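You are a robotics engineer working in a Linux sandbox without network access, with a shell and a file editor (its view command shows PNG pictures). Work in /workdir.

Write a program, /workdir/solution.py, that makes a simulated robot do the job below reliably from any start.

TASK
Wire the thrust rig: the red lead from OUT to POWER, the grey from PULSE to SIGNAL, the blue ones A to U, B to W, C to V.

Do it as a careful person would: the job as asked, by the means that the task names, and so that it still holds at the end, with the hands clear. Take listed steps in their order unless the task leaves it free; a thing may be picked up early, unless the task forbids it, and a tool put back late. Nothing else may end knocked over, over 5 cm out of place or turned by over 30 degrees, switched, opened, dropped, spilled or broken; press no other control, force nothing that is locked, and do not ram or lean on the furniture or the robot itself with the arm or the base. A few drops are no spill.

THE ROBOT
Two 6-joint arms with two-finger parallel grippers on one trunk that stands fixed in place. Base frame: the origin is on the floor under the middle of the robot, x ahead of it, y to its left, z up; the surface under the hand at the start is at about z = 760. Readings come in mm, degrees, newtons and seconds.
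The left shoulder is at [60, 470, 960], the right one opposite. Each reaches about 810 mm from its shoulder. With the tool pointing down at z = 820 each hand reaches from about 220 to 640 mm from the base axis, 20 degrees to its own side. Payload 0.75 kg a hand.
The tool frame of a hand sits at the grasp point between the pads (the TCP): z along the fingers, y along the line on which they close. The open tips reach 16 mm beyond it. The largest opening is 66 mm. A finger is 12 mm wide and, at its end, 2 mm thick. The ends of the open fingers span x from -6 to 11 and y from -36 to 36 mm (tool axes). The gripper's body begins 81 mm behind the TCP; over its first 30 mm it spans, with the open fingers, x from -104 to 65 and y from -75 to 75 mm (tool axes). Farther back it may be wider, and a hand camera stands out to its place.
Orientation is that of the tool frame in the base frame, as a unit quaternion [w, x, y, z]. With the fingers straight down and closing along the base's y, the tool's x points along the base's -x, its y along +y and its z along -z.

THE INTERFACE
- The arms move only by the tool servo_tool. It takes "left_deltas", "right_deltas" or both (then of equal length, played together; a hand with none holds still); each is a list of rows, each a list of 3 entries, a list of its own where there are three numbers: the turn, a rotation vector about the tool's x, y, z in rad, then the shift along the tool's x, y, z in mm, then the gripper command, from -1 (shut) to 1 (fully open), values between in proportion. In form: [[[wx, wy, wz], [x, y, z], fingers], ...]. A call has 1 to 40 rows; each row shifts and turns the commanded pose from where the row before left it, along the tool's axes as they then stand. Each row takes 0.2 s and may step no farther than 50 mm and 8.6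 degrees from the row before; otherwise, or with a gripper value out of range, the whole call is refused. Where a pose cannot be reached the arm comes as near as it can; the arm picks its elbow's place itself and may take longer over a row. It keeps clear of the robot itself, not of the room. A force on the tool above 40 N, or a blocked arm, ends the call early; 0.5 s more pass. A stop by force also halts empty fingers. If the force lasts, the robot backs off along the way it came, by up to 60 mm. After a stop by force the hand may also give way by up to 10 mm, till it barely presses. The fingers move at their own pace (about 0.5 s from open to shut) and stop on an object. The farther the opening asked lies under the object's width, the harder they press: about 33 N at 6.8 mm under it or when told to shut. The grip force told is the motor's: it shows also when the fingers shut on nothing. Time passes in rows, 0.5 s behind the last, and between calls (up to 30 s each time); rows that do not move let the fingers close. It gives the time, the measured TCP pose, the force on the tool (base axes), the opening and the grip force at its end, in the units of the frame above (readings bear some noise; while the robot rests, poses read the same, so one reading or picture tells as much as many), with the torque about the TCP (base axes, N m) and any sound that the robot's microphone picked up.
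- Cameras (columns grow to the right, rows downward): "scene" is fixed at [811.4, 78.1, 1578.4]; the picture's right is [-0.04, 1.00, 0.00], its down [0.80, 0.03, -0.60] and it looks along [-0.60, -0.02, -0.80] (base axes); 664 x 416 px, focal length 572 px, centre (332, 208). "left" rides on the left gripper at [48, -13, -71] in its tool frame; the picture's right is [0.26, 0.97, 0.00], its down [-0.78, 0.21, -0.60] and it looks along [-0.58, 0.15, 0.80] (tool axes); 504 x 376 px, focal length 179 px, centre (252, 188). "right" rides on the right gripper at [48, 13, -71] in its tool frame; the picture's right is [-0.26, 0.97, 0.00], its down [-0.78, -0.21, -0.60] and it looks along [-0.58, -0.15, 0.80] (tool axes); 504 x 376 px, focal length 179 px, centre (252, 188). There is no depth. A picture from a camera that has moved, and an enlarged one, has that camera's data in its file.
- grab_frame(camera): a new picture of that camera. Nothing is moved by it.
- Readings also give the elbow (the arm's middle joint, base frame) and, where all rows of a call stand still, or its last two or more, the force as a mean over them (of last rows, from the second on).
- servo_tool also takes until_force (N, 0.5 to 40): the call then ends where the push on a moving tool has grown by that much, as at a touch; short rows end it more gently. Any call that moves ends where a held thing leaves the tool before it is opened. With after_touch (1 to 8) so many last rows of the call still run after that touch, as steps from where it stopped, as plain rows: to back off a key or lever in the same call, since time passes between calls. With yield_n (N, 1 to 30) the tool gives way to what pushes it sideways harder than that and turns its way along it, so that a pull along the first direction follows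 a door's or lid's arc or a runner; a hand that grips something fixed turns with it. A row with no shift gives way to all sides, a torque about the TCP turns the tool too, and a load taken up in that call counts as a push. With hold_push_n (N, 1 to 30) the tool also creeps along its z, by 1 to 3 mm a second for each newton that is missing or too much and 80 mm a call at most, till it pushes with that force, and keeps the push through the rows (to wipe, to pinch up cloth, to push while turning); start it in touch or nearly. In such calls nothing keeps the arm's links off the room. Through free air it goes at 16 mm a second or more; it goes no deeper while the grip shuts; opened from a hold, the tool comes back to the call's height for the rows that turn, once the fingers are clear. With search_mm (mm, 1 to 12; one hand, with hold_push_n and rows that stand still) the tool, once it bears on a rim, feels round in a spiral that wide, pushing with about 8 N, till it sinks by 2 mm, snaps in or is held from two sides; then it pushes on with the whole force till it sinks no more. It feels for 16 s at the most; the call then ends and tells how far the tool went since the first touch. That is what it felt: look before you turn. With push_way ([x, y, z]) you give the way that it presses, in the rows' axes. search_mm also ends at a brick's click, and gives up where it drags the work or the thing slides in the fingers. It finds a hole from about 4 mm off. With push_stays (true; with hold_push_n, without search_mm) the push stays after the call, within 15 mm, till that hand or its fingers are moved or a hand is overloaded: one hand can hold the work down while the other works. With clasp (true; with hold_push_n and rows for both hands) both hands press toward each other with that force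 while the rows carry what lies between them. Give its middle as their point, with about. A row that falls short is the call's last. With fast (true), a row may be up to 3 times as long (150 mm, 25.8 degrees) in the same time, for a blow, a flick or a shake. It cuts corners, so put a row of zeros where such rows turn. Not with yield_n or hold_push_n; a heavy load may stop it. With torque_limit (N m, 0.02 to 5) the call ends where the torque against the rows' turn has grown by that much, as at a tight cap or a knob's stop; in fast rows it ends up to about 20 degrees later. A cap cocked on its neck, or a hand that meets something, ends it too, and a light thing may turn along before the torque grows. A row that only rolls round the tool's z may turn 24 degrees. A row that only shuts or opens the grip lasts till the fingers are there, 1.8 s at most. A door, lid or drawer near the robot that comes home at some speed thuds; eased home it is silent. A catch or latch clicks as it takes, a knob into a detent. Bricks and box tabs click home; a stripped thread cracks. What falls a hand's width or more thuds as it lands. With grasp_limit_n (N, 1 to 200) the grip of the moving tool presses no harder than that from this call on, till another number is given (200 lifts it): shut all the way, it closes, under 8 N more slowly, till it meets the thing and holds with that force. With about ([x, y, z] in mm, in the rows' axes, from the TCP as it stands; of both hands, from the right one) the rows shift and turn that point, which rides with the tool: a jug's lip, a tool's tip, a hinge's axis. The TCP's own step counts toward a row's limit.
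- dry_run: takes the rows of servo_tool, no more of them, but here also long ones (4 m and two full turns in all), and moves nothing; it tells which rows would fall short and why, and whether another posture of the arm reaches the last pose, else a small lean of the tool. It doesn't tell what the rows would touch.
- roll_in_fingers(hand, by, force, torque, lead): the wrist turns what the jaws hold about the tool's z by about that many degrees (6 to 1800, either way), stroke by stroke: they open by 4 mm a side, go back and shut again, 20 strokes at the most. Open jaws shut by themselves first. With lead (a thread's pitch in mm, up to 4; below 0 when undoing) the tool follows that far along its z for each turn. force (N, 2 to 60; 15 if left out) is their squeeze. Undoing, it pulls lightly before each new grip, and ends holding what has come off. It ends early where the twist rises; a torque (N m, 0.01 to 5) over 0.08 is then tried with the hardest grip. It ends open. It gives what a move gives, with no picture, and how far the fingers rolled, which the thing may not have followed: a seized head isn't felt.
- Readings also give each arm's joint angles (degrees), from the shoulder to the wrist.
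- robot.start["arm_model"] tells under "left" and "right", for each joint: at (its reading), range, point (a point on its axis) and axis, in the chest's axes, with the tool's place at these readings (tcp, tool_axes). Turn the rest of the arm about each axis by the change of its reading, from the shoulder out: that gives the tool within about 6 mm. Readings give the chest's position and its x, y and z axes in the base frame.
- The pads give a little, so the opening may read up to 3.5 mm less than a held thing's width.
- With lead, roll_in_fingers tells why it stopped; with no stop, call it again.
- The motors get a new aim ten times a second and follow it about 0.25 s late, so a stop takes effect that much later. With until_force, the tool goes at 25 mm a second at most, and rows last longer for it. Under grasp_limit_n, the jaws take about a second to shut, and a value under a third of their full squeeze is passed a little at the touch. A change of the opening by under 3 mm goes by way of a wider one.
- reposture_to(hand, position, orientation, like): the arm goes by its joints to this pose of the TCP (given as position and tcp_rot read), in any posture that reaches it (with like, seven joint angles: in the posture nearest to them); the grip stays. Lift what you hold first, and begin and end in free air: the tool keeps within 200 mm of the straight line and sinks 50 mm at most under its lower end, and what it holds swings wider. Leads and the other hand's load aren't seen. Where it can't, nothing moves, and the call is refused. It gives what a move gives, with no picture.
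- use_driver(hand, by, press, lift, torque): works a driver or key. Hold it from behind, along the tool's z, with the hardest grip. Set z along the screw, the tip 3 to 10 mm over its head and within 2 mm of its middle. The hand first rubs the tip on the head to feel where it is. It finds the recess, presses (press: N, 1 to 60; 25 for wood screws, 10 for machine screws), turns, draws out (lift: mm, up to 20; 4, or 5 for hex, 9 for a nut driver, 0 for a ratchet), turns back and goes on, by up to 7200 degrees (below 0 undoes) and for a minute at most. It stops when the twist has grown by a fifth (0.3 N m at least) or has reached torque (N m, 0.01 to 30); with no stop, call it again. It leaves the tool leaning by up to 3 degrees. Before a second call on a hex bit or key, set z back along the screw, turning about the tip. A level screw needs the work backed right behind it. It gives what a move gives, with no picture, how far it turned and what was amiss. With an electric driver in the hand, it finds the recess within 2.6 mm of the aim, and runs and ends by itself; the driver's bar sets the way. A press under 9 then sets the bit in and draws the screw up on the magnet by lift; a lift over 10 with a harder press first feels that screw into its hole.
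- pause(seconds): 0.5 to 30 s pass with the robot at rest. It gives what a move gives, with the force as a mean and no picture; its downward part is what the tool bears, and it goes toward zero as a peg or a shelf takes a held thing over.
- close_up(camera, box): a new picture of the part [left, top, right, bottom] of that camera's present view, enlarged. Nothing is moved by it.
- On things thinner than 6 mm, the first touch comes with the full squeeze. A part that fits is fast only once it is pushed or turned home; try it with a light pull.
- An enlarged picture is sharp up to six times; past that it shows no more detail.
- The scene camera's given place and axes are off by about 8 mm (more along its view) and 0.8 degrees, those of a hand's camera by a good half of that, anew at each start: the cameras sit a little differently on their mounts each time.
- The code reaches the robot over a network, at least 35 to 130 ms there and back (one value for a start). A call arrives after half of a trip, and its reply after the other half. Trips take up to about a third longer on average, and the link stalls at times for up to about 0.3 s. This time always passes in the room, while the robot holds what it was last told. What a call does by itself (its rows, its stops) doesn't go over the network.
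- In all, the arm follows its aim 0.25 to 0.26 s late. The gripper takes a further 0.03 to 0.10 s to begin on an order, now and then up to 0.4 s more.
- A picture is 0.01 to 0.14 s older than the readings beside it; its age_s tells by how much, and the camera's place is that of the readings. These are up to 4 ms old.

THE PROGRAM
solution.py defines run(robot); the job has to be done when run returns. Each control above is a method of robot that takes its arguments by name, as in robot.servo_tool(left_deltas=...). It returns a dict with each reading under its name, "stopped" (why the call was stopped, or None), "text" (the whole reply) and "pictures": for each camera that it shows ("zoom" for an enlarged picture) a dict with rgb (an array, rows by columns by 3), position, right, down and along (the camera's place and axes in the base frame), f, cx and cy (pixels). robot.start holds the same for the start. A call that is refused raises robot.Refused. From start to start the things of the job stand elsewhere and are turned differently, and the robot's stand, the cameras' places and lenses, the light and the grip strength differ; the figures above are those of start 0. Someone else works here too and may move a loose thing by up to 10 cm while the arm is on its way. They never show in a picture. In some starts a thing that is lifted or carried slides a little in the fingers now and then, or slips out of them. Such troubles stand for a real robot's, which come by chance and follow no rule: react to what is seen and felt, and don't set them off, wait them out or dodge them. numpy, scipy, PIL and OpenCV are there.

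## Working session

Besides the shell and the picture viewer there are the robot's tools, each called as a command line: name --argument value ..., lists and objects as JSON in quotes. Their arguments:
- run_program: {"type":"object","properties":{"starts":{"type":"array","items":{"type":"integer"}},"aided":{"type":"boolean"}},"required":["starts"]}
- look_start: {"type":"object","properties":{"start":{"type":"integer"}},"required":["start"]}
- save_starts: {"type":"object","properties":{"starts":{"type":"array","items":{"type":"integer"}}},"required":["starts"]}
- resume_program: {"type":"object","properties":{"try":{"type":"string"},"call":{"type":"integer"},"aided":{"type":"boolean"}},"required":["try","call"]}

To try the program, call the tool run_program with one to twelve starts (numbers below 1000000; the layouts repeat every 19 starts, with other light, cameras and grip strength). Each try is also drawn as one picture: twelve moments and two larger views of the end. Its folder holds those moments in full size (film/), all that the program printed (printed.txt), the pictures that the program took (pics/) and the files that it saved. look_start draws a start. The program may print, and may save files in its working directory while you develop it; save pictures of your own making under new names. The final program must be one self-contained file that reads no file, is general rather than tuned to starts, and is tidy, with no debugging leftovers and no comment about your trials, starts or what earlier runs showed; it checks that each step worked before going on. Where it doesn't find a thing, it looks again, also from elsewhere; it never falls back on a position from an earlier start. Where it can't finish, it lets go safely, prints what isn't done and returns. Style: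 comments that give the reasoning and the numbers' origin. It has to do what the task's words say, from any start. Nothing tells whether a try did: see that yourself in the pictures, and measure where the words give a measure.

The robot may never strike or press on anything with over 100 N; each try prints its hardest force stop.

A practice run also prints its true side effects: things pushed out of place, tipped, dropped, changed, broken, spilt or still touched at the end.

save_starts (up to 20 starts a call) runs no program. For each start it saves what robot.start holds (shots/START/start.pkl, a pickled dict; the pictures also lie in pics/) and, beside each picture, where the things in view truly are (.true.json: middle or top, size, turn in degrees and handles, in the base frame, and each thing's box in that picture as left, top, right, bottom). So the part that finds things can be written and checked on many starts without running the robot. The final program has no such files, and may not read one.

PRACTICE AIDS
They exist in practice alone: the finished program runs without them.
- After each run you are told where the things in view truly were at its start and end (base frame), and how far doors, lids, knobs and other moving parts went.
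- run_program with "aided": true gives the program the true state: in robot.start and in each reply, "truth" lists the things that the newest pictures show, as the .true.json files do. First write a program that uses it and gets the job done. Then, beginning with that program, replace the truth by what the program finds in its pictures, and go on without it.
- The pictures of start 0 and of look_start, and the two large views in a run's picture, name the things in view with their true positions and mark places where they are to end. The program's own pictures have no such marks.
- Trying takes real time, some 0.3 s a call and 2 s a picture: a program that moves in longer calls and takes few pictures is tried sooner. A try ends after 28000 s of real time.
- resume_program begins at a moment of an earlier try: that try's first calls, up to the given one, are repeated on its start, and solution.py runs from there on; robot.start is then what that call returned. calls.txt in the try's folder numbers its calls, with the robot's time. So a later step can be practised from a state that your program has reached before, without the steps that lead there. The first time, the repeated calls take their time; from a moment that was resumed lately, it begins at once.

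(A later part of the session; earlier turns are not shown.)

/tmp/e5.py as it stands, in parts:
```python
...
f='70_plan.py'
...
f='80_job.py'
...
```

```bash
cd /workdir && cp -r src bak/src_030 && python3 lg.py '030*'
```

```text
030_start116 82:lay-PULSE 119:tow-B 155:tow-OUT 191:tow-C 227:OUT(-103,173)+ 278:POWER(-53,174)+ {329 PUSH POWER -1.17 left -14} 368:SIGNAL(-163,341)+ 418:PULSE(-88,262)c2+ 468:lay-Ac2 <477 the fingers closed to 0.0 mm, which is not o> 502:lay-Ac1 539:tow-A 575:A(-126,-103)+ 627:U(-34,-49)+ 676:B(-171,-277)+ 727:W(-86,-234)+ {778 PUSH W -2.66 right 0} 817:tow-C 853:C(-96,-314)+ 903:V(-74,-296)+ END 1302s real 2404 

030_start119 82:tow-B 118:tow-C 154:tow-A 190:tow-OUT 226:lay-PULSE 263:OUT(-113,187)+ 313:POWER(-43,186)+ 364:SIGNAL(-158,341)+ 414:PULSE(-87,263)c1+ 466:A(-150,-112) {491 REGRIP A}+ 526:U(-84,-79)+ 578:B(-174,-282)c1+ 627:W(-89,-240)+ 677:tow-C 713:C(-104,-310)+ 763:V(-75,-291)+ END 1049s real 2043 

030_start120 82:tow-B 118:tow-Cc2 154:lay-PULSE 191:tow-OUT 227:OUT(-98,188)+ 278:POWER(-36,186)+ 328:SIGNAL(-165,336)+ 377:PULSE(-95,248)c4+try1 438:lay-A 475:A(-131,-112)+ 527:U(-77,-67)+ 577:B(-171,-278)+ 628:W(-84,-229)+ 679:tow-C 715:C(-80,-309) {740 REGRIP C}+ 775:V(-64,-293)+ END 1193s real 2402 

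030_start122 82:lay-PULSE 119:tow-OUT 155:tow-C 191:OUT(-95,171)+ 242:POWER(-50,169)+ 291:SIGNAL(-160,339)+ 342:PULSE(-89,270)c1+ 393:U(-39,-33)c3+ 444:A(-84,-47)+ 496:lay-Bc5 533:B(-129,-285)+ 582:W(-79,-230)+ 633:tow-C 669:C(-96,-314)+ 720:V(-74,-293)+ END 996s real 1996 

030_start123 82:lay-PULSE 119:tow-C 155:tow-B 191:tow-A 227:tow-OUTc1 263:POWER(-56,131)+ 314:OUT(-66,166)+ 364:SIGNAL(-152,335)+ 414:PULSE(-80,260)c3+ 464:A(-139,-47)+ 514:U(-57,-66)+ 564:B(-173,-275)+ 615:W(-90,-240)+ 666:tow-C 702:C(-103,-308)+ 752:V(-78,-280)+ END 1157s real 2255 

030_start125 82:lay-PULSE 119:tow-C 155:tow-Bc1 191:tow-A 227:tow-OUTc1 263:OUT(-101,188)+ 313:POWER(-45,175)+ 363:SIGNAL(-158,341)+ 413:PULSE(-92,257)c2+ 463:U(-79,-49)+ 512:A(-136,-35)+ 565:tow-B 601:B(-164,-297)+ 653:W(-103,-279)+ 704:V(-39,-294)+ {753 PUSH V -2.80 right 7} 792:C(-123,-186)c1+ END 1102s real 2025 

030_start126 82:lay-PULSE 119:tow-B 155:tow-OUT 191:tow-Cc2 227:OUT(-115,188)+ 277:POWER(-46,178)+ 327:SIGNAL(-150,334)+ 377:PULSE(-90,257)c2+ 427:lay-Ac2 <435 row 35 (right hand): the held thing left the> 463:tow-A <499 a blue plug unseen> 524:lay-Ac2 <561 a blue plug unseen> 586:tow-C 622:U(-117,-73)+ 672:HARD-A(-8,-124)inf/inf/4 <680 row 13 (right hand): FORCE> 708:A(-63,-313)c1+ <758 a blue plug unseen> 783:tow-B {819 PUSH U -2.72 right -14} <858 a blue plug unseen> 883:B(-163,-297)c1+ <934 a blue plug unseen> 959:W(-107,-252)+ <1009 a blue plug unseen> 1034:lay-Cc2 <1042 row 12 (right hand): FORCE> {1071 LOST A} {1071 FETCH A [-112.2    21.55  -25.93] 12.21} <1071 the plug for A unseen> {1096 FETCH A [-112.44   21.84  -25.5 ] 11.65} <1131 a blue plug unseen> <1156 unclear A> {1181 FETCH A [-159.78 -115.28  -34.08] inf} <1181 the plug for A unseen> {1206 FETCH A [-123.82  -11.49  -27.05] 15.44} <1206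 the plug for A unseen> {1231 FETCH A [-123.37  -11.26  -27.67] 15.74} <1231 the plug for A unseen> {1256 FETCH A [-158.92 -118.41  -37.56] inf} <1256 the plug for A unseen> {1256 GIVEN UP [('A', 'U')]} <1281 a blue plug unseen> 1306:C(-121,-17)+ <1357 a blue plug unseen> 1382:HARD-V(-94,-282)inf/6/4 <1417 a blue plug unseen> 1442:HARD-V(-164,-161)6/2/3 1442:V(-164,-161)c6+ END 1910s real 3516 

030_start127 82:tow-B 118:tow-C 154:tow-A 190:lay-PULSE 227:tow-OUT 263:HARD-OUT(-135,140)inf/2/3 301:OUT(-110,170)+ 351:POWER(-71,182)+ 403:SIGNAL(-163,341)+ 453:PULSE(-93,282)+ 504:A(-123,-47) {529 REGRIP A}+ 563:U(-51,-67)+ 613:B(-184,-279)+ 664:W(-84,-235)+ 714:tow-C 750:C(-98,-304)c1+ 800:V(-69,-287)+ END 1160s real 2120 

030_start128 82:lay-PULSE 119:tow-B 155:tow-C 191:tow-A 227:HARD-POWER(17,327)inf/10/inf 265:tow-OUT 301:tow-OUT 337:HARD-OUT(-91,109)inf/3/7 375:HARD-OUT(-90,115)14/9/4 410:OUT(-78,215)+ 463:POWER(-101,194)+ 515:SIGNAL(-153,336)+ 565:PULSE(-91,251)c4+ 616:A(-143,-76)+ 668:U(-76,-69)+ 718:B(-178,-279)+ 769:W(-87,-236)+ 819:tow-C 855:C(-95,-312)+ 906:V(-76,-294)+ END 1332s real 2397 

030_start135 82:lay-PULSE 119:tow-B 155:tow-OUT 191:tow-C 227:OUT(-94,174)+ 279:POWER(-52,175)+ 330:SIGNAL(-162,341)+ 380:PULSE(-87,260)c3+ 432:lay-Ac2 <441 the fingers closed to 0.0 mm, which is not o> 466:lay-Ac4 <475 the fingers closed to 0.0 mm, which is not o> 500:lay-Ac1 537:tow-A 573:A(-121,-95)+ 625:U(-30,-48)+ 676:B(-171,-278)+ 727:W(-85,-228) {751 REGRIP W}+ 785:tow-C 821:C(-99,-315)+ 872:V(-77,-289)+ END 1223s real 2302 

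030_start154 82:lay-PULSE 119:tow-B 155:tow-OUT 191:tow-C 227:OUT(-96,173)+ 279:POWER(-52,174)+ 330:SIGNAL(-160,342)+try1 393:PULSE(-82,263)c3+ 444:lay-Ac2 <453 row 8 (right hand): the held thing left the > 481:tow-A 517:lay-Ac1 554:U(-110,-39)c2+ 604:A(-120,-54)+ 657:B(-173,-280)+ 706:W(-84,-232)+ {757 PUSH PULSE -3.07 left 0} 796:tow-C 832:C(-97,-314)+ 882:V(-78,-289)+ END 1329s real 2449 

030_start173 82:lay-PULSE 119:tow-B 155:tow-OUT 191:tow-C 227:OUT(-103,173)+ 278:POWER(-52,176)+ 327:SIGNAL(-161,342)+ 377:PULSE(-86,262)c3+ 429:lay-Ac2 <438 the fingers closed to 0.0 mm, which is not o> 463:lay-Ac2 500:tow-B 536:tow-C 572:A(-144,-95)+ 621:U(-58,-71)c1+ 671:W(-30,-297)c2+ 721:B(-100,-196)+ {772 PUSH U -2.70 right 0} 811:lay-Cc1 848:C(-169,-323)+ 898:V(-82,-278)+ END 1261s real 2378 
```

```bash
cd /workdir && V=1 python3 sv.py y=150,-490 030_start126 82 155 227 427 463 524 586 622 672 708 783 883 | cut -c1-420; grep -E "DUE|TOW|LAY|TROUBLE|HARD" runs/030_start126/log.txt | head -32 | cut -c1-200
```

```text
82 m250 r(5,354)0.75/L310/26 r(-31,370)0.70/L310/26 g(-171,278)0.79/L314/43 g(-132,269)0.79/L314/43 b(-72,36)0.66/L313/27 b(-161,-103)0.66/L312/37 b(-37,15)0.63/L313/27 b(-71,-127)0.59/L315/63 b(-32,-117)0.58/L315/63 b(-123,-92)0.54/L312/37 REJ
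155 m9 r(5,354)0.72/L310/22 r(-31,370)0.70/L310/22 g(-150,334)0.77/L312/20 g(-79,339)0.69/L312/20 b(-156,-275)0.59/L312/27 b(-111,-128)0.57/L311/57 b(-32,-119)0.56/L256/0 b(-101,-275)0.54/L312/27 b(-89,-121)0.49/L311/57 REJ b(-79,-160,6)0.24
227 m88 r(-57,170)0.78/L311/38 r(-115,188)0.71/L311/38 g(-150,334)0.77/L312/26 g(-79,339)0.65/L312/26 b(-90,-124)0.56/L310/66 b(-111,-128)0.55/L310/66 b(-156,-275)0.55/L313/27 b(-101,-275)0.53/L313/27 b(-90,-309)0.51/L310/25 b(-62,-291)0.44/L310/25 REJ
427 m88 rOUT(-12,245)0.66/L311/32 rPOWER(-12,83)0.72/L311/32 gPULSE(-12,154)0.58/L314/20 gSIGNAL(-12,41)0.61/L314/20 b(-156,-275)0.60/L313/31 b(-111,-128)0.56/L311/59 b(-62,-291)0.55/L311/29 b(-90,-124)0.53/L311/59 b(-101,-275)0.51/L313/31 b(-90,-309)0.49/L311/29 REJ r(-12,245,35)0.70 r(-12,83,36)0.54 g(-13,154,35)0.52 g(-12,42,36)0.34
463 m73 rOUT(-12,244)0.67/L311/33 rPOWER(-12,83)0.72/L311/33 gPULSE(-12,155)0.65/L314/26 gSIGNAL(-11,41)0.62/L314/26 b(-151,-90)0.61/L310/54 b(-156,-275)0.61/L280/173 b(-119,-66)0.58/L310/54 b(-91,-269)0.52/L15/173 b(-62,-291)0.49/L311/28 b(-91,-308)0.45/L311/28 REJ r(-12,245,36)0.61 r(-12,83,36)0.45 g(-13,154,35)0.61 g(-12,41,36)0.52
524 m10 rOUT(-12,245)0.63/L311/32 rPOWER(-12,83)0.74/L311/32 gPULSE(-12,154)0.62/L313/22 gSIGNAL(-11,41)0.63/L313/22 b(-103,-115)0.57/L155/228 b(-119,-131)0.57/L144/228 b(-92,-269)0.56/L314/29 b(-156,-275)0.54/L314/29 b(-76,-296)0.47/L235/0 REJ r(-12,245,36)0.63 r(-12,83,35)0.48 g(-14,154,35)0.49 g(-12,41,33)0.46 b(-94,-313,9)0.17 b(-94,-284,35)0.19
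586 m0 rOUT(-12,245)0.63/L311/35 rPOWER(-12,83)0.72/L311/35 gPULSE(-12,154)0.63/L313/24 gSIGNAL(-12,41)0.64/L313/24 b(-92,-269)0.56/L312/27 b(-156,-275)0.54/L312/27 b(-75,-296)0.48/L243/0 b(-112,-45)0.41/L0/0 b(-117,-74)0.32/L0/0 REJ r(-12,245,36)0.62 r(-12,83,36)0.45 g(-13,154,35)0.59 g(-12,41,36)0.57 b(-92,-310,6)0.24 b(-94,-284,35)0.20
622 m212 rOUT(-12,245)0.68/L311/30 rPOWER(-12,83)0.71/L311/30 gPULSE(-12,154)0.63/L313/23 gSIGNAL(-12,41)0.62/L313/23 b(-156,-274)0.60/L311/26 b(-64,-312)0.54/L311/27 b(-92,-269)0.49/L311/26 b(-87,-317)0.45/L311/27 b(-111,-44)0.48/L0/0 b(-117,-73)0.40/L148/0 REJ r(-12,245,35)0.73 r(-12,83,35)0.60 g(-13,154,35)0.58 g(-13,42,36)0.33
672 m318 rOUT(-12,245)0.67/L311/31 rPOWER(-12,83)0.73/L311/31 gPULSE(-12,155)0.59/L314/26 gSIGNAL(-12,41)0.62/L314/26 bU(-12,-152)0.50/L309/64 b(-156,-275)0.59/L312/34 b(-64,-313)0.49/L310/29 b(-92,-269)0.48/L312/34 b(-87,-317)0.44/L310/29 b(-8,-124)0.33/L309/64 REJ r(-12,245,35)0.67 r(-12,83,36)0.65 g(-13,154,35)0.56 g(-12,40,31)0.41 b(-13,-151,35)0.35
708 m47 rOUT(-12,244)0.66/L311/40 rPOWER(-12,83)0.72/L311/40 gPULSE(-12,154)0.63/L313/23 gSIGNAL(-12,41)0.59/L313/23 bU(-14,-151)0.64/L138/0 b(-63,-313)0.51/L289/0 b(-156,-275)0.51/L311/31 b(-92,-269)0.48/L311/31 REJ r(-12,245,36)0.65 r(-12,83,35)0.45 g(-15,154,35)0.39 g(-12,41,35)0.52 g(-13,235,77)0.20 b(-88,-314,6)0.27 b(-14,-151,35)0.65
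783 m10 rOUT(-12,245)0.62/L311/39 rPOWER(-12,83)0.69/L311/39 gPULSE(-12,155)0.69/L313/25 gSIGNAL(-12,41)0.61/L313/25 bA(-12,0)0.75/L314/29 bU(-14,-151)0.63/L203/0 b(-91,-288)0.57/L314/29 b(-156,-275)0.53/L310/29 b(-103,-270)0.49/L310/29 REJ r(-12,245,36)0.63 r(-12,84,35)0.45 g(-14,154,35)0.55 g(-13,42,36)0.35 b(-12,0,34)0.68 b(-15,-151,36)0.64
883 m3 rOUT(-12,245)0.64/L311/33 rPOWER(-12,83)0.68/L311/33 gPULSE(-12,155)0.61/L313/27 gSIGNAL(-12,41)0.65/L313/27 bA(-12,0)0.75/L314/37 bU(-11,-151)0.59/L148/0 b(-163,-297)0.55/L312/31 b(-89,-288)0.51/L314/37 b(-111,-313)0.45/L312/31 REJ r(-12,245,36)0.65 r(-12,83,35)0.47 g(-14,154,35)0.46 g(-12,42,36)0.37 b(-12,0,34)0.68 b(-11,-152,36)0.56
0 [82 99s] DUE OUT(5,354) PULSE(-132,269) A(-72,36) B(-161,-103) C(-32,-117) 0.46
0 [82 99s] LAY PULSE [-188.15  112.15] cost 0.00 left pitch 0
0 [119 159s] DUE OUT(5,354) A(-72,36) B(-123,-92) C(-32,-117) 1.07
0 [119 159s] TOW B [ -86.59 -251.68] cost 0.00 right pitch 0
0 [155 206s] DUE OUT(5,354) C(-32,-119) A(-111,-128) 0.86
0 [155 206s] TOW OUT [-78.91 212.4 ] cost 0.84 left pitch 14
0 [191 253s] DUE C(-32,-119) A(-111,-128) 5.58
0 [191 253s] TOW C [  -4.9  -290.69] cost 1.56 right pitch 26
0 [427 569s] DUE A(-111,-128) 5.42
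0 [427 569s] LAY A [-121.35 -280.33] cost 1.63 right pitch 0
0 [435 601s] TROUBLE a move ended early: stopped in row 35 (right hand): the held thing left the tool; the commanded pose is now the measured one
0 [463 622s] DUE A(-151,-90) 0.57
0 [463 622s] TOW A [ -93.24 -232.3 ] cost 0.00 right pitch 0
0 [499 673s] TROUBLE a blue plug is not to be seen
0 [524 698s] DUE A(-119,-131) 2.34
0 [524 698s] LAY A [ -48.05 -273.67] cost 2.26 right pitch 0
0 [561 761s] TROUBLE a blue plug is not to be seen
0 [586 786s] DUE C(-75,-296) 1.29
0 [586 786s] TOW C [ -64.6  -463.62] cost 0.29 right pitch 0
0 [672 904s] HARD A [  -8.97 -124.46  -21.72] inf inf 3.60 [ -76.08 -147.37  -13.16] [-98.78  29.26 -31.  ]
0 [680 933s] TROUBLE a move ended early: stopped in row 13 (right hand): the force on the tool passed its limit at 40 N (the readings are from after the stop); the commanded pose is now the measured o
0 [758 1034s] TROUBLE a blue plug is not to be seen
0 [783 1056s] DUE B(-156,-275) 0.01
0 [783 1056s] TOW B [-128.06 -435.6 ] cost 0.00 right pitch 0
0 [858 1145s] TROUBLE a blue plug is not to be seen
0 [934 1244s] TROUBLE a blue plug is not to be seen
0 [1009 1334s] TROUBLE a blue plug is not to be seen
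0 [1034 1358s] DUE C(-71,-291) 6.39
0 [1034 1358s] LAY C [-64.44 -93.29] cost 1.64 right pitch 0
0 [1042 1385s] TROUBLE a move ended early: stopped in row 12 (right hand): the force on the tool passed its limit at 40 N (the readings are from after the stop); the commanded pose is now the measured
0 [1071 1409s] TROUBLE the plug for A is not to be seen
0 [1131 1479s] TROUBLE a blue plug is not to be seen
```

View /workdir/v/m.png

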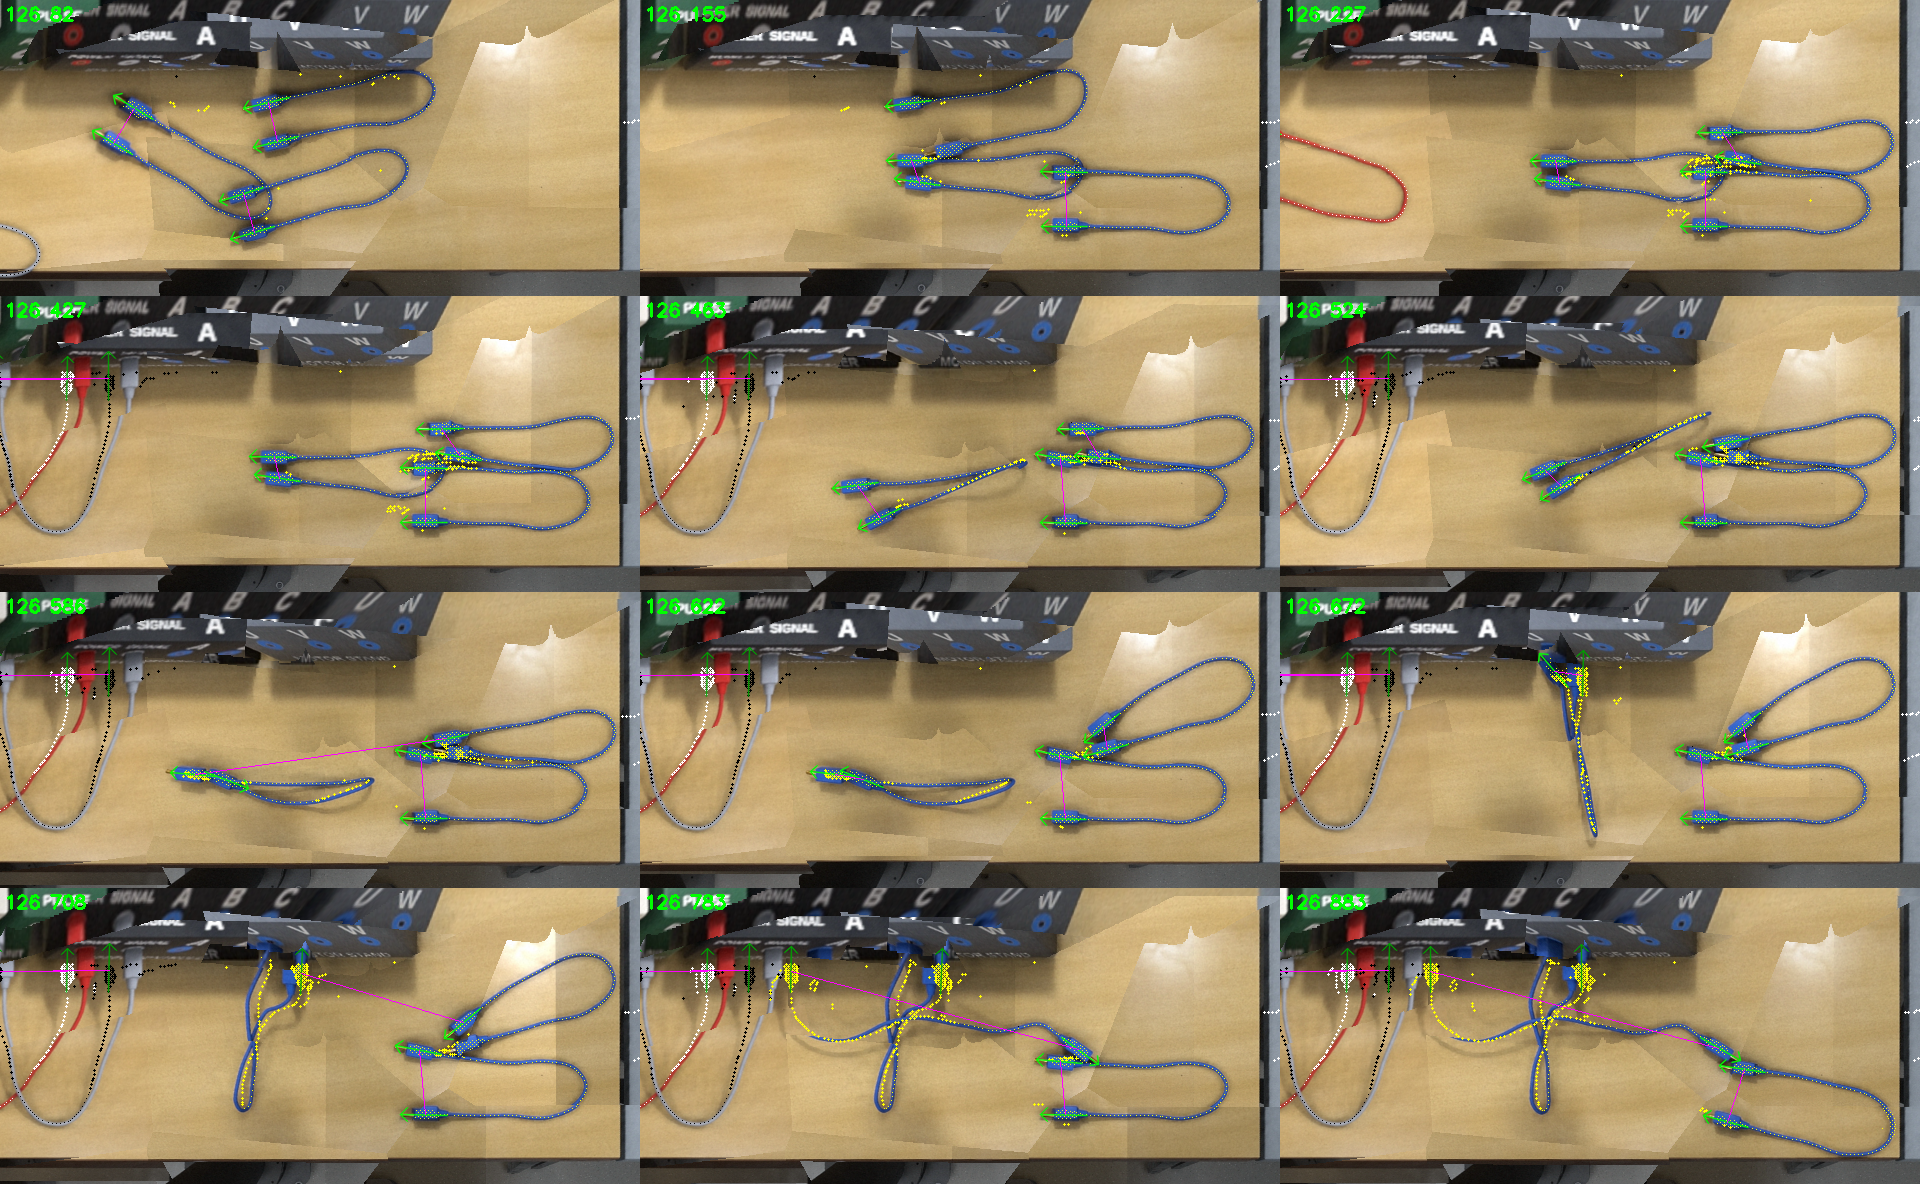

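```bash
cd /workdir && C=4 python3 sv.py y=10,-490 030_start116 468 502 539 575 030_start135 466 500 537 573 030_start154 444 481 517 554 030_start173 463 500 536 572; for r in 116 135 154 173 126; do grep -E -A7 "LAY A" runs/030_start$r/log.txt | grep -vE "moved|SURVEY|^--" | cut -c1-130; done
```

```text
0 [468 611s] LAY A [-134.63 -276.6 ] cost 2.38 right pitch 0
1 [470 628s] cable seen 1.0 [ 1.01 -0.66  0.  ]
1 [472 632s] down [ 0.08 -2.48  7.19]
0 [474 634s] cable width 0.00
0 [502 653s] LAY A [-138.57 -263.59] cost 1.27 right pitch 0
1 [504 670s] cable seen 1.0 [ 0.89 -0.49  0.  ]
1 [506 673s] down [ 0.05 -0.7   1.36]
0 [508 675s] cable width 2.00
0 [432 555s] LAY A [-133.77 -276.14] cost 2.31 right pitch 0
1 [434 571s] cable seen 1.0 [ 0.76 -0.27  0.  ]
1 [436 574s] down [ 0.28 -1.84  9.49]
0 [438 576s] cable width 0.00
0 [466 596s] LAY A [-124.52 -285.13] cost 4.42 right pitch 26
1 [468 609s] cable seen 1.0 [-1.17 -0.57  0.  ]
1 [470 612s] down [1.9  4.59 9.14]
0 [472 614s] cable width 0.00
0 [500 633s] LAY A [-135.89 -263.67] cost 1.00 right pitch 0
1 [502 647s] cable seen 1.0 [ 0.77 -0.38  0.  ]
1 [504 651s] down [-0.83 -1.48  1.52]
0 [506 653s] cable width 1.40
0 [444 621s] LAY A [-134.38 -276.29] cost 2.11 right pitch 0
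1 [446 640s] cable seen 1.0 [ 1.31 -0.8   0.  ]
1 [448 643s] down [ 1.56 -1.17  4.91]
0 [450 646s] cable width 2.80
1 [452 656s] REPLY stopped in row 8 (right hand): the held thing left the tool; the commanded pose is now the measured one {'stopp
0 [517 730s] LAY A [ -68.44 -239.32] cost 0.90 right pitch 14
1 [519 748s] cable seen 1.0 [-0.18  0.05  0.  ]
1 [521 752s] down [ 0.75 -1.   -2.57]
0 [523 754s] cable width 1.10
0 [429 542s] LAY A [-137.78 -274.54] cost 2.37 right pitch 0
1 [431 558s] cable seen 1.0 [ 1.17 -0.52  0.  ]
1 [433 562s] down [ 2.24 -1.88  6.08]
0 [435 564s] cable width 0.00
0 [463 585s] LAY A [-126.39 -290.89] cost 2.30 right pitch 14
1 [465 597s] cable seen 1.0 [ 0.11 -0.04  0.  ]
1 [467 600s] down [ 1.48 -1.07  2.91]
0 [469 602s] cable width 2.00
1 [470 611s] REPLY None {'heard': 'thud'}
0 [427 569s] LAY A [-121.35 -280.33] cost 1.63 right pitch 0
1 [429 586s] cable seen 1.0 [ 0.35 -0.96  0.  ]
1 [431 590s] down [-0.15 -0.26  3.44]
0 [433 592s] cable width 2.70
1 [434 600s] REPLY stopped in row 35 (right hand): the held thing left the tool; the commanded pose is now the measured one {'stop
0 [524 698s] LAY A [ -48.05 -273.67] cost 2.26 right pitch 0
1 [526 721s] cable seen 1.0 [-0.02  0.18  0.  ]
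1 [528 724s] down [-0.34  3.06 -1.45]
0 [530 727s] cable width 2.00
```

View /workdir/v/m.png

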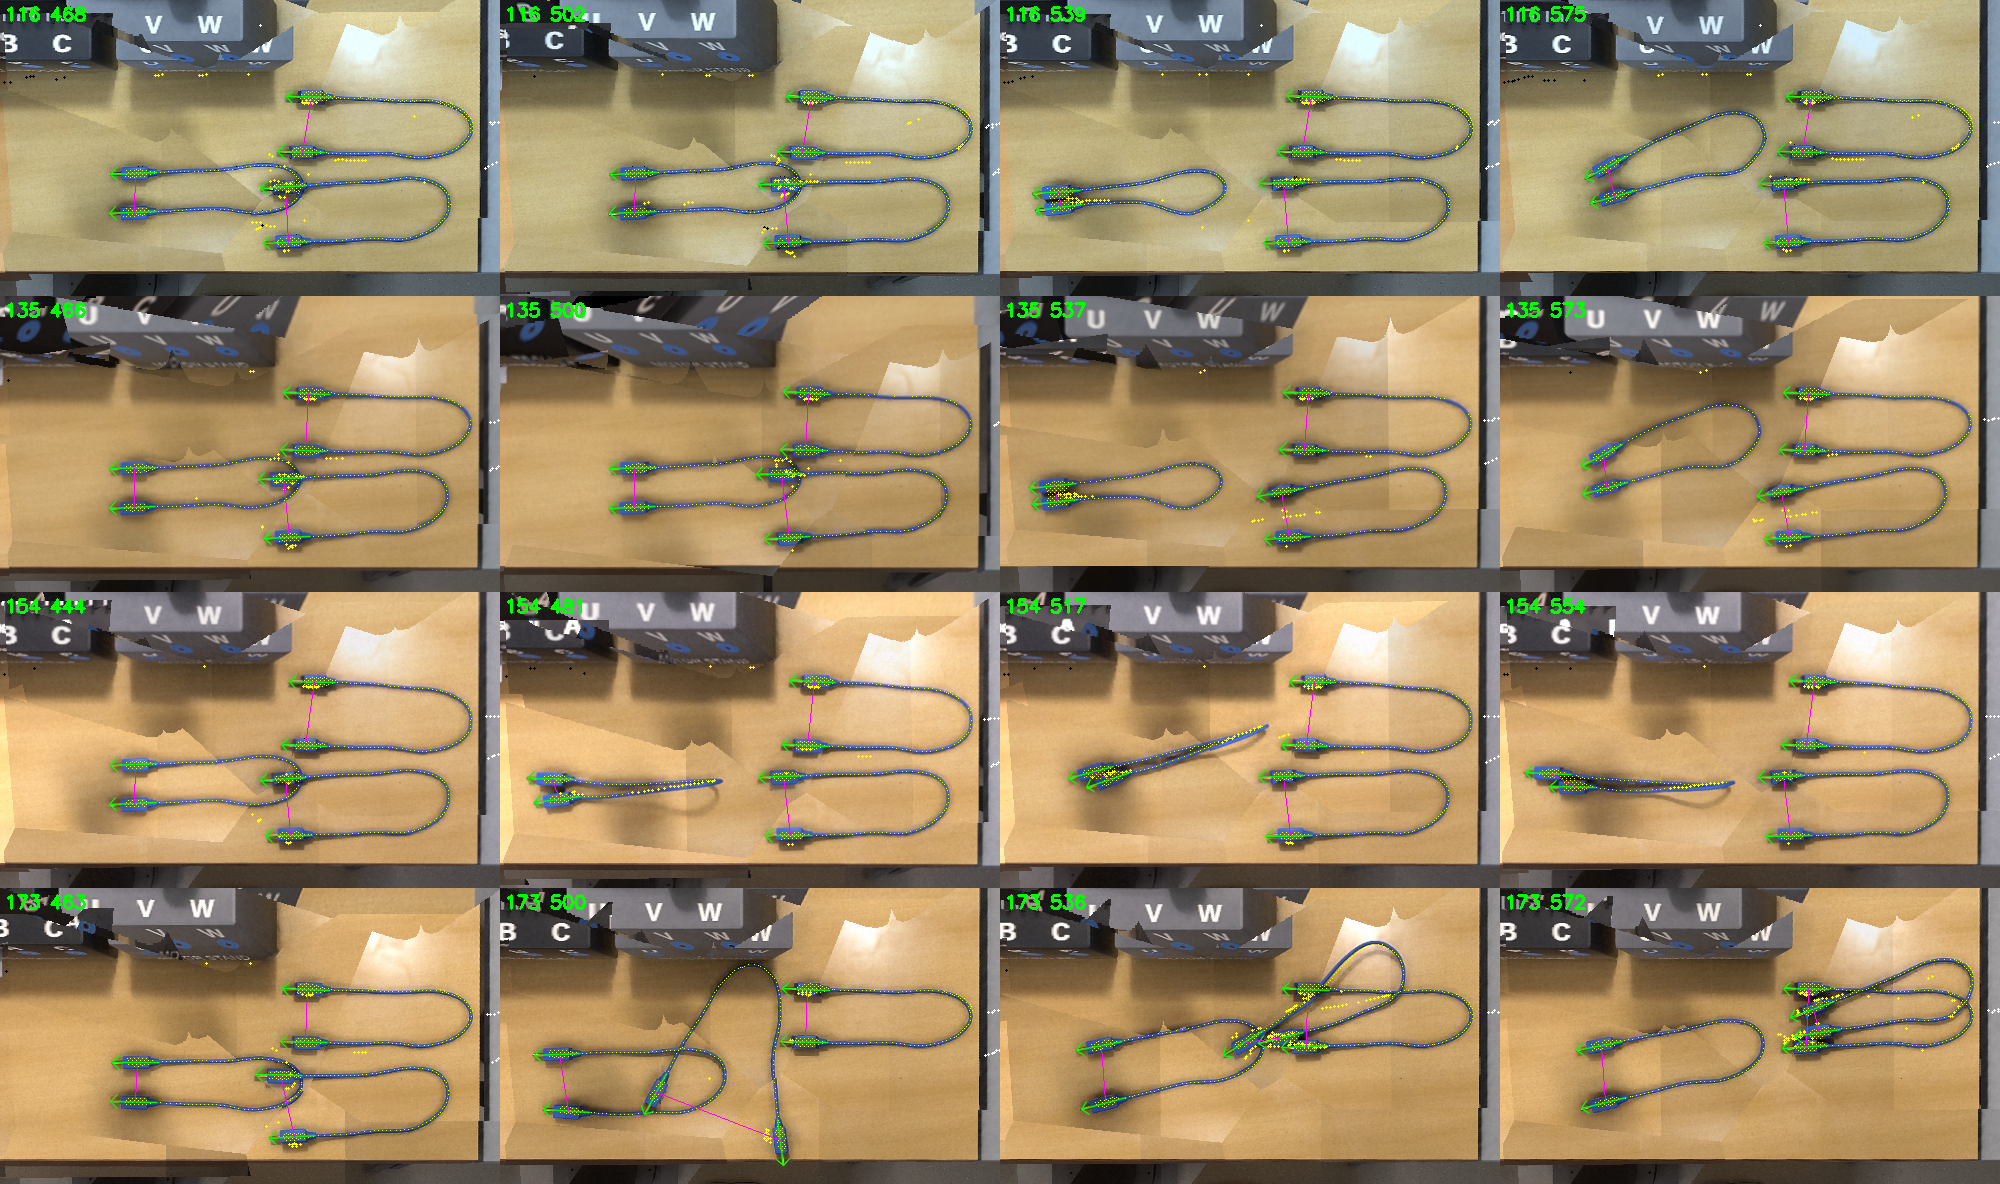

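```bash
cd /workdir && cat pc.py; ls runs/030_start173/pics | grep -E "^(43[0-9]|46[0-9]|12[0-3])"; python3 - <<'E'
import cv2,glob,numpy as np
fs=[glob.glob('runs/030_start%d/pics/%03d_*.png'%a) for a in((173,431),(173,465),(135,468),(126,429),(126,121),(173,121))]
print(fs)
ims=[cv2.resize(cv2.imread(f[0]),(600,600)) for f in fs if f]
while len(ims)%3:ims.append(ims[0]*0)
cv2.imwrite('v/m.png',np.vstack([np.hstack(ims[k:k+3]) for k in range(0,len(ims),3)]))
E
```

```text
"""pc.py run call... : the program's pictures of those calls (final builds)"""
import sys,glob,cv2,numpy as np
run='runs/'+sys.argv[1]
L=[l.split() for l in open(run+'/calls.txt') if l[0].isdigit()]
fs=sorted(glob.glob(run+'/pics/*_zoom.png'),key=lambda f:int(f.split('/')[-1].split('_')[0]))
calls=[int(l[0]) for l in L if l[3].startswith('close_up')]
print(len(fs),len(calls))
ims=[]
for c in sys.argv[2:]:
    im=cv2.resize(cv2.imread(fs[calls.index(int(c))]),(480,358));cv2.putText(im,c,(4,20),0,.7,(0,255,0),2);ims.append(im)
while len(ims)%3:ims.append(ims[0]*0)
cv2.imwrite('v/m.png',np.vstack([np.hstack(ims[i:i+3]) for i in range(0,len(ims),3)]))
121_zoom.json
121_zoom.png
122_zoom.json
122_zoom.png
123_zoom.json
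123_zoom.png
432_zoom.json
432_zoom.png
460_zoom.json
460_zoom.png
462_zoom.json
462_zoom.png
463_zoom.json
463_zoom.png
464_zoom.json
464_zoom.png
465_zoom.json
465_zoom.png
467_zoom.json
467_zoom.png
468_zoom.json
468_zoom.png
469_zoom.json
469_zoom.png
[[], ['runs/030_start173/pics/465_zoom.png'], ['runs/030_start135/pics/468_zoom.png'], ['runs/030_start126/pics/429_zoom.png'], ['runs/030_start126/pics/121_zoom.png'], ['runs/030_start173/pics/121_zoom.png']]
```

View /workdir/v/m.png

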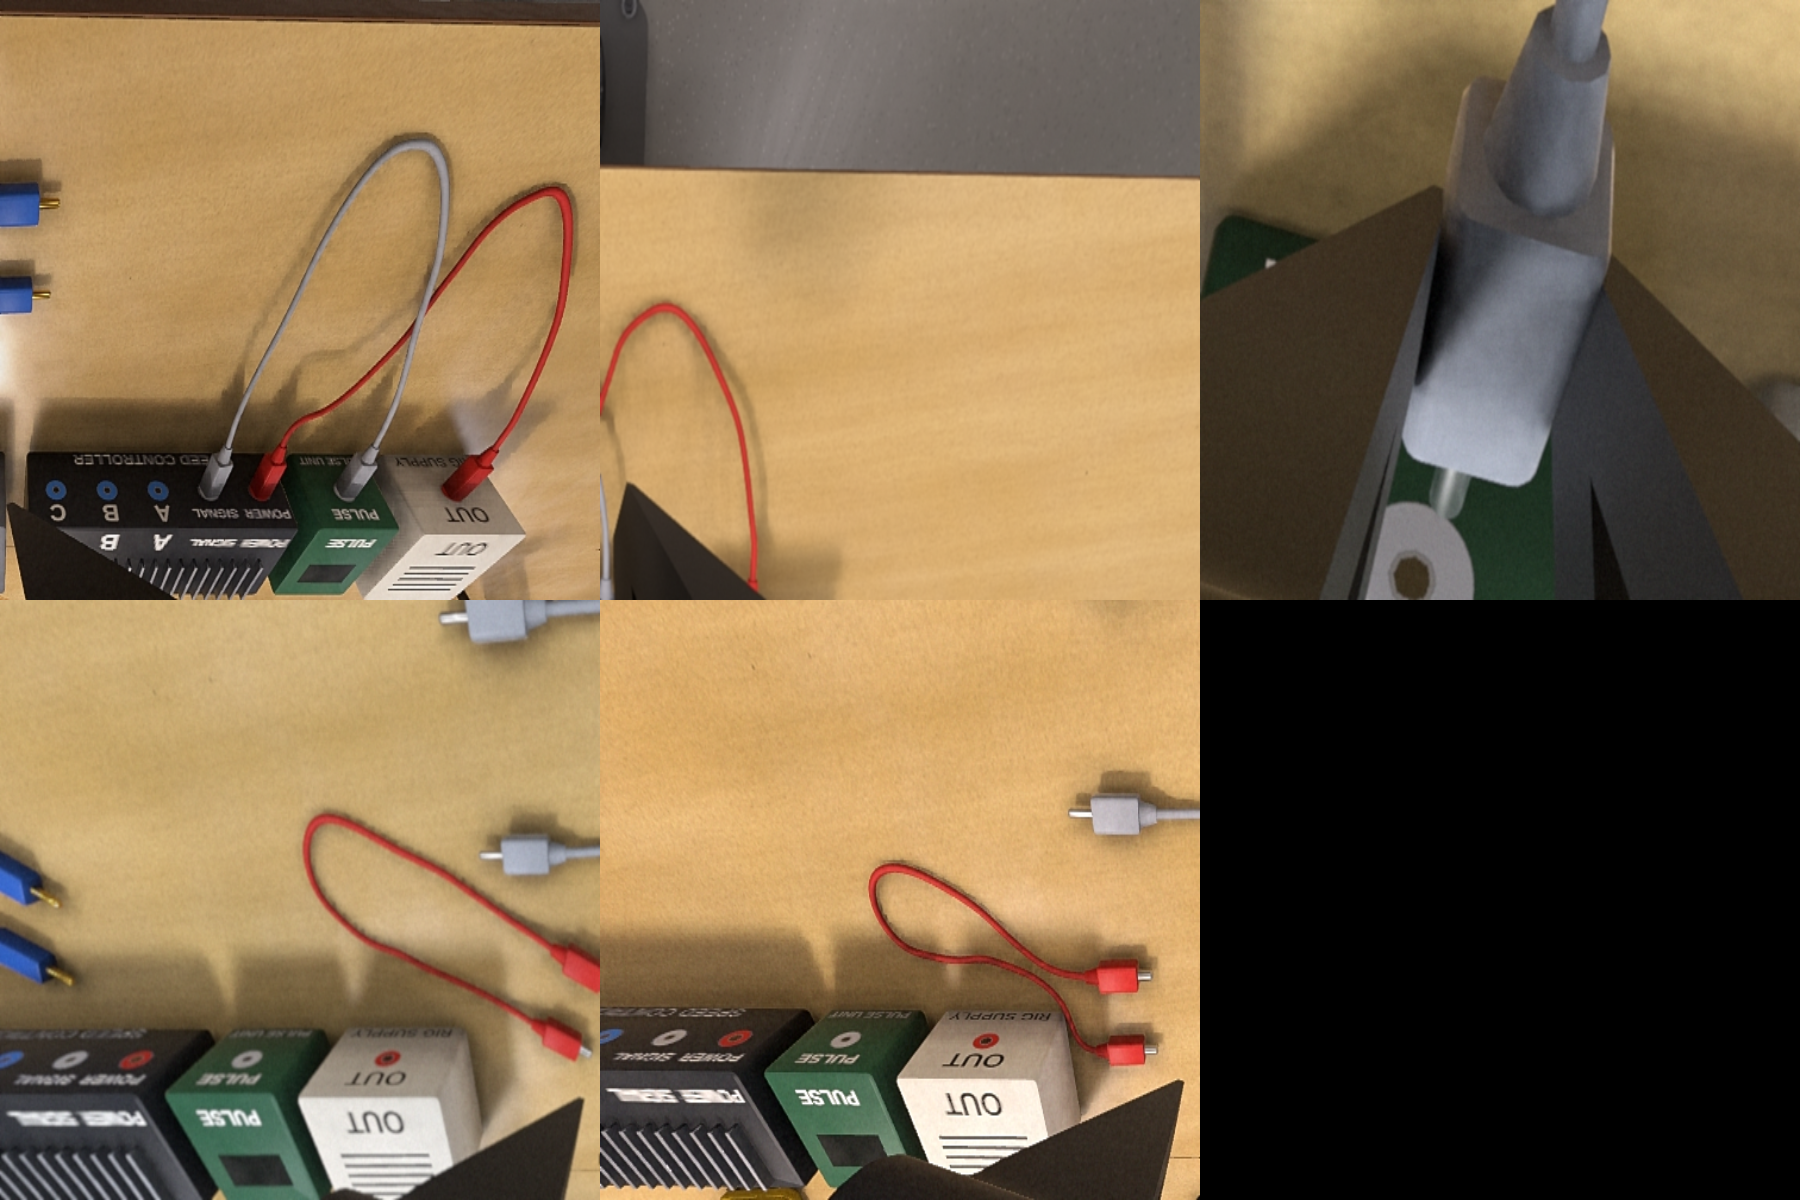

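```bash
cd /workdir && cat > pc.py <<'E'
"""pc.py run call... [run call...] : the program's pictures of those calls"""
import sys,glob,cv2,numpy as np
ims=[]
for c in sys.argv[1:]:
    if 'start' in c:
        run='runs/'+c
        L=[l.split() for l in open(run+'/calls.txt') if l[0].isdigit()]
        fs=sorted(glob.glob(run+'/pics/*_zoom.png'),key=lambda f:int(f.split('/')[-1].split('_')[0]))
        calls=[int(l[0]) for l in L if l[3].startswith('close_up')];continue
    k=int(np.argmin(np.abs(np.array(calls)-int(c))))
    im=cv2.resize(cv2.imread(fs[k]),(480,358));cv2.putText(im,run[-3:]+' %d'%calls[k],(4,20),0,.7,(0,255,0),2);ims.append(im)
while len(ims)%3:ims.append(ims[0]*0)
cv2.imwrite('v/m.png',np.vstack([np.hstack(ims[i:i+3]) for i in range(0,len(ims),3)]))
E
python3 pc.py 030_start173 121 431 465 030_start135 468 030_start126 121 429
```

```text
(no output)
```

View /workdir/v/m.png

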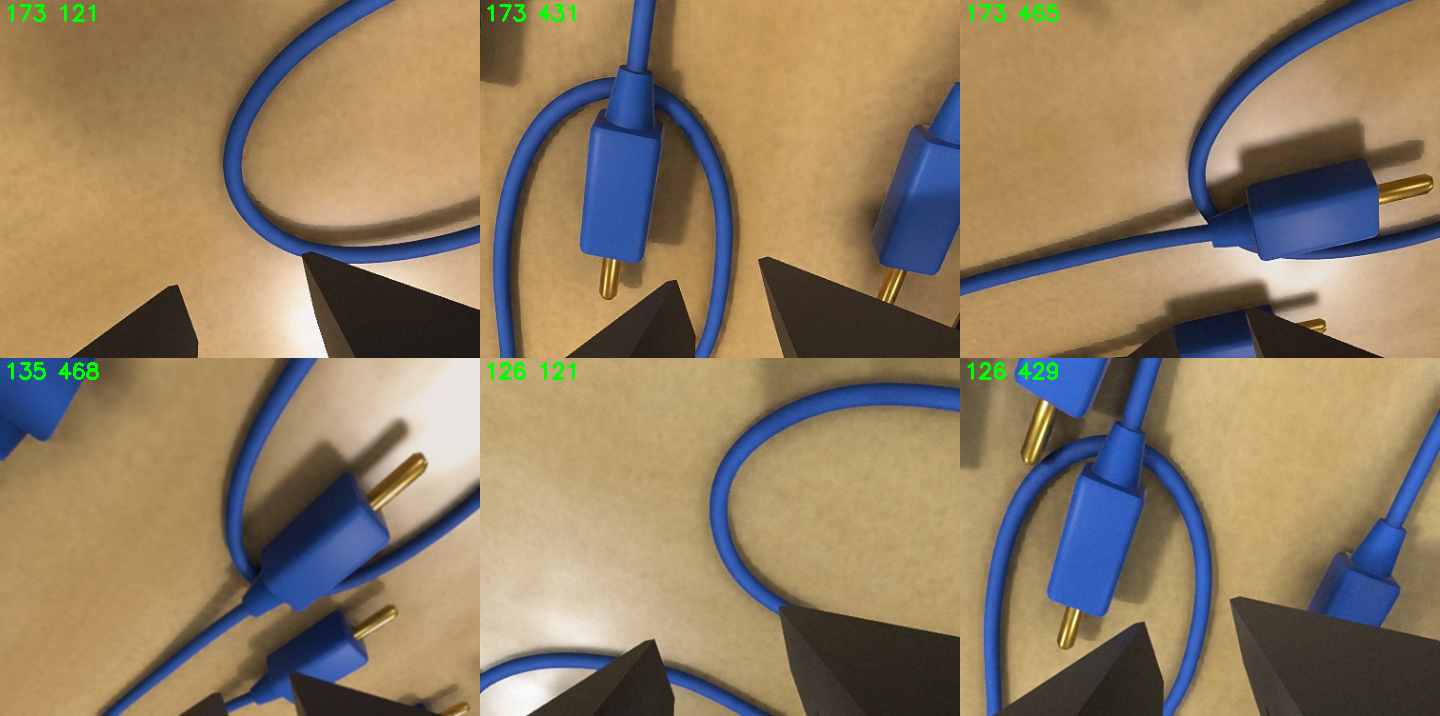

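```bash
cd /workdir && cat viz.py | head -60; sed -n '/^class Survey/,$p' src/60_survey.py | head -70
```

```text
from lib import *
from mont import mont
import glob
def last(s): return sorted(glob.glob(f'runs/*_start{s}'))[-1]
def draw(v,*plugs,text=None):
    im=v.rgb[...,::-1].copy()
    for p,c in zip(plugs,itertools.cycle([(0,255,0),(0,255,255),(255,0,255)])):
        if p is None:continue
        for u in v.project(p.outline(v)[0]):
            if v.inside(u):cv2.circle(im,tuple((u*8).round().astype(int)),8,c,-1,cv2.LINE_AA,3)
        if v.inside(v.project(p.tip)):cv2.circle(im,tuple(v.project(p.tip).round().astype(int)),3,c,1)
    if text:cv2.putText(im,str(text),(4,20),0,.7,(0,255,0),2)
    return im
def scene(run):
    K,arms=load(run);e=K['end'][-1]
    for k in arms:arms[k].errors=e['errors'][k]
    rig=Rig((arms['left'],arms['right']));rig.state=e['rig'];return K,arms,rig
def plan(S,text=''):
    rig=S.rig;x,y=np.meshgrid(np.arange(70,-226,-1.),np.arange(500,-490,-1.),indexing='ij');G=rig.world(np.stack([x,y,x*0-31],-1))
    best=np.zeros(x.shape);im=np.zeros(x.shape+(3,))
    for v in S.views:
        px=v.project(G);w=v.inside(px)*(-unit(G-v.place)[...,2])*(pixel_values(behind_fingers(v,2),px.reshape(-1,2)).reshape(x.shape)==0);m=w>best;im[m]=v.sample(G)[m];best=np.maximum(best,w)
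    im=np.ascontiguousarray(im[...,::-1].astype(np.uint8))
    P=lambda p:tuple(int(round(k)) for k in(500-rig.local(p)[1],70-rig.local(p)[0]))
    for c,pts in S.clouds.items():
        for p in pts:cv2.circle(im,P(p),1 if p[2]-rig.table>14 else 0,{'red':(255,255,255),'grey':(0,0,0),'blue':(0,255,255)}[c],-1)
    for p in S.plugs:
        cv2.arrowedLine(im,P(p.tail),P(p.tip),(0,160,0) if p.socket else (0,255,0),1,cv2.LINE_AA,tipLength=.2)
        if p.mate:cv2.line(im,P(p.middle),P(p.mate.middle),(255,0,255) if p.cable is not None else (0,0,0),1)
    cv2.putText(im,str(text),(4,20),0,.6,(0,255,0),2);return im
class Survey:
    """What lies where. plugs: all that were found, each with its socket, its mate and its cable's path as
    far as it has them. points: places along all cables."""

    def __init__(self, rig, views, filled):
        self.rig, self.views, self.plugs = rig, views, []
        self.clouds = {}  # DBG
        masks = {view: behind_fingers(view, 2.0) for view in views}
        self.hidden = lambda view, points: ((pixel_values(masks[view], view.project(points)) > 0)
                                            | behind_boxes(rig.local(view.place), rig.local(points) - [3, 0, 0]))
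        points = []
        for colour, volume in carve(rig, views).items():
            plugs = self.find_plugs(colour, volume, filled)
            cloud, sure = centre_points(volume)
            cloud = rig.world(cloud)
            self.clouds[colour] = cloud[sure]  # DBG
            cable = np.all([plug.distance(cloud) > 2 for plug in plugs] + [np.ones_like(sure)], 0)
            if plugs:
                self.pair(plugs, cloud[cable], sure[cable])
            cloud = cloud[cable & sure]
            points += [plug.cable for k, plug in enumerate(plugs) if plug.mate not in plugs[:k]]
            # The cloud has phantoms between parallel cables, so it counts only if the traces are not complete.
            if sum(plug.traced for plug in plugs) < PLUG_COUNT[colour]:
                points.append(cloud[cKDTree(np.vstack(points + [np.zeros(3)])).query(cloud)[0] > 5])
            self.plugs += plugs
        self.points = np.vstack(points)

    def fit(self, guess, spread):
        views = sorted(self.views, key=lambda view: np.linalg.norm(view.place - guess.middle))[:5]
        return fit_plug(guess, views, spread, (3, 2, 2, 1.5, 1.5), self.hidden)

    def holds_plug(self, name):
        """Whether the space before a socket has its plug's colour: over 0.7 of it if so, else under 0.25."""
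        colour, along = SOCKETS[name]
        core = self.rig.world([[x, along + y, 0] for x in (-10, -14, -18, -22) for y in (-3, 0, 3)])
        shown = {view: view.inside(view.project(core)) & ~self.hidden(view, core) for view in self.views}
        seen = np.concatenate([likeness(view.sample([core])[0], colour)[shown[view]] for view in self.views])
        return seen.sum() >= 0.45 * len(seen)

    def find_plugs(self, colour, volume, filled):
        rig, plugs = self.rig, []
        for name in SOCKETS:
            if name in filled and SOCKETS[name][0] == colour and self.holds_plug(name):
                # It went in at some roll, and a tug on its cable may have drawn it out by a few millimetres.
                guesses = [Plug(colour, rig.socket(name) - out * rig.axes[:, 0], rig.axes @ turn([roll * DEG, 0, 0]))
                           for out in (0, 6) for roll in (0, -30, 30)]
                best = max((self.fit(guess, [4, 0.7, 0.7, 15, 1, 1]) for guess in guesses), key=lambda fit: fit.support)
                plugs.append(best if best.support > 0.3 else guesses[0])
                plugs[-1].socket = name
        loose = []
        for middle, heading in plug_guesses(volume):
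            plug = self.fit(lying_plug(colour, rig.world(middle), heading + rig.yaw), [3, 3, 4, 5, 8, 10])
            if plug.support < 0.5:  # a metal pin can pass for a grey cable
                flipped = self.fit(lying_plug(colour, plug.middle, plug.heading + np.pi), [3, 3, 4, 5, 8, 10])
                plug = flipped if flipped.support > plug.support + 0.15 else plug
            support = plug.support
            if plug.middle[2] < rig.table + BODY_HALF + 2 and np.abs(plug.axes[2, :2]).max() < 9 * DEG:
                # As good as flat on the table, which is surer than what the pictures say of height and tilt.
                plug = lying_plug(colour, np.r_[plug.middle[:2], rig.table + BODY_HALF], plug.heading)
            plug.support = support
            loose.append(plug)
        # A plug that few views see leaves phantoms in the air along their rays, so what lies low counts more.
        for plug in sorted(loose, key=lambda plug: plug.middle[2] / 100 - plug.support):
            apart = all(np.linalg.norm(plug.middle - other.middle) > (21 if other.socket else 11) for other in plugs)
            if plug.support > 0.3 and apart:
                plugs.append(plug)
        self.rejected = getattr(self, "rejected", []) + [p for p in loose if p not in plugs[:PLUG_COUNT[colour]]]  # DBG
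        return plugs[:PLUG_COUNT[colour]]

    def pair(self, plugs, points, sure):
```

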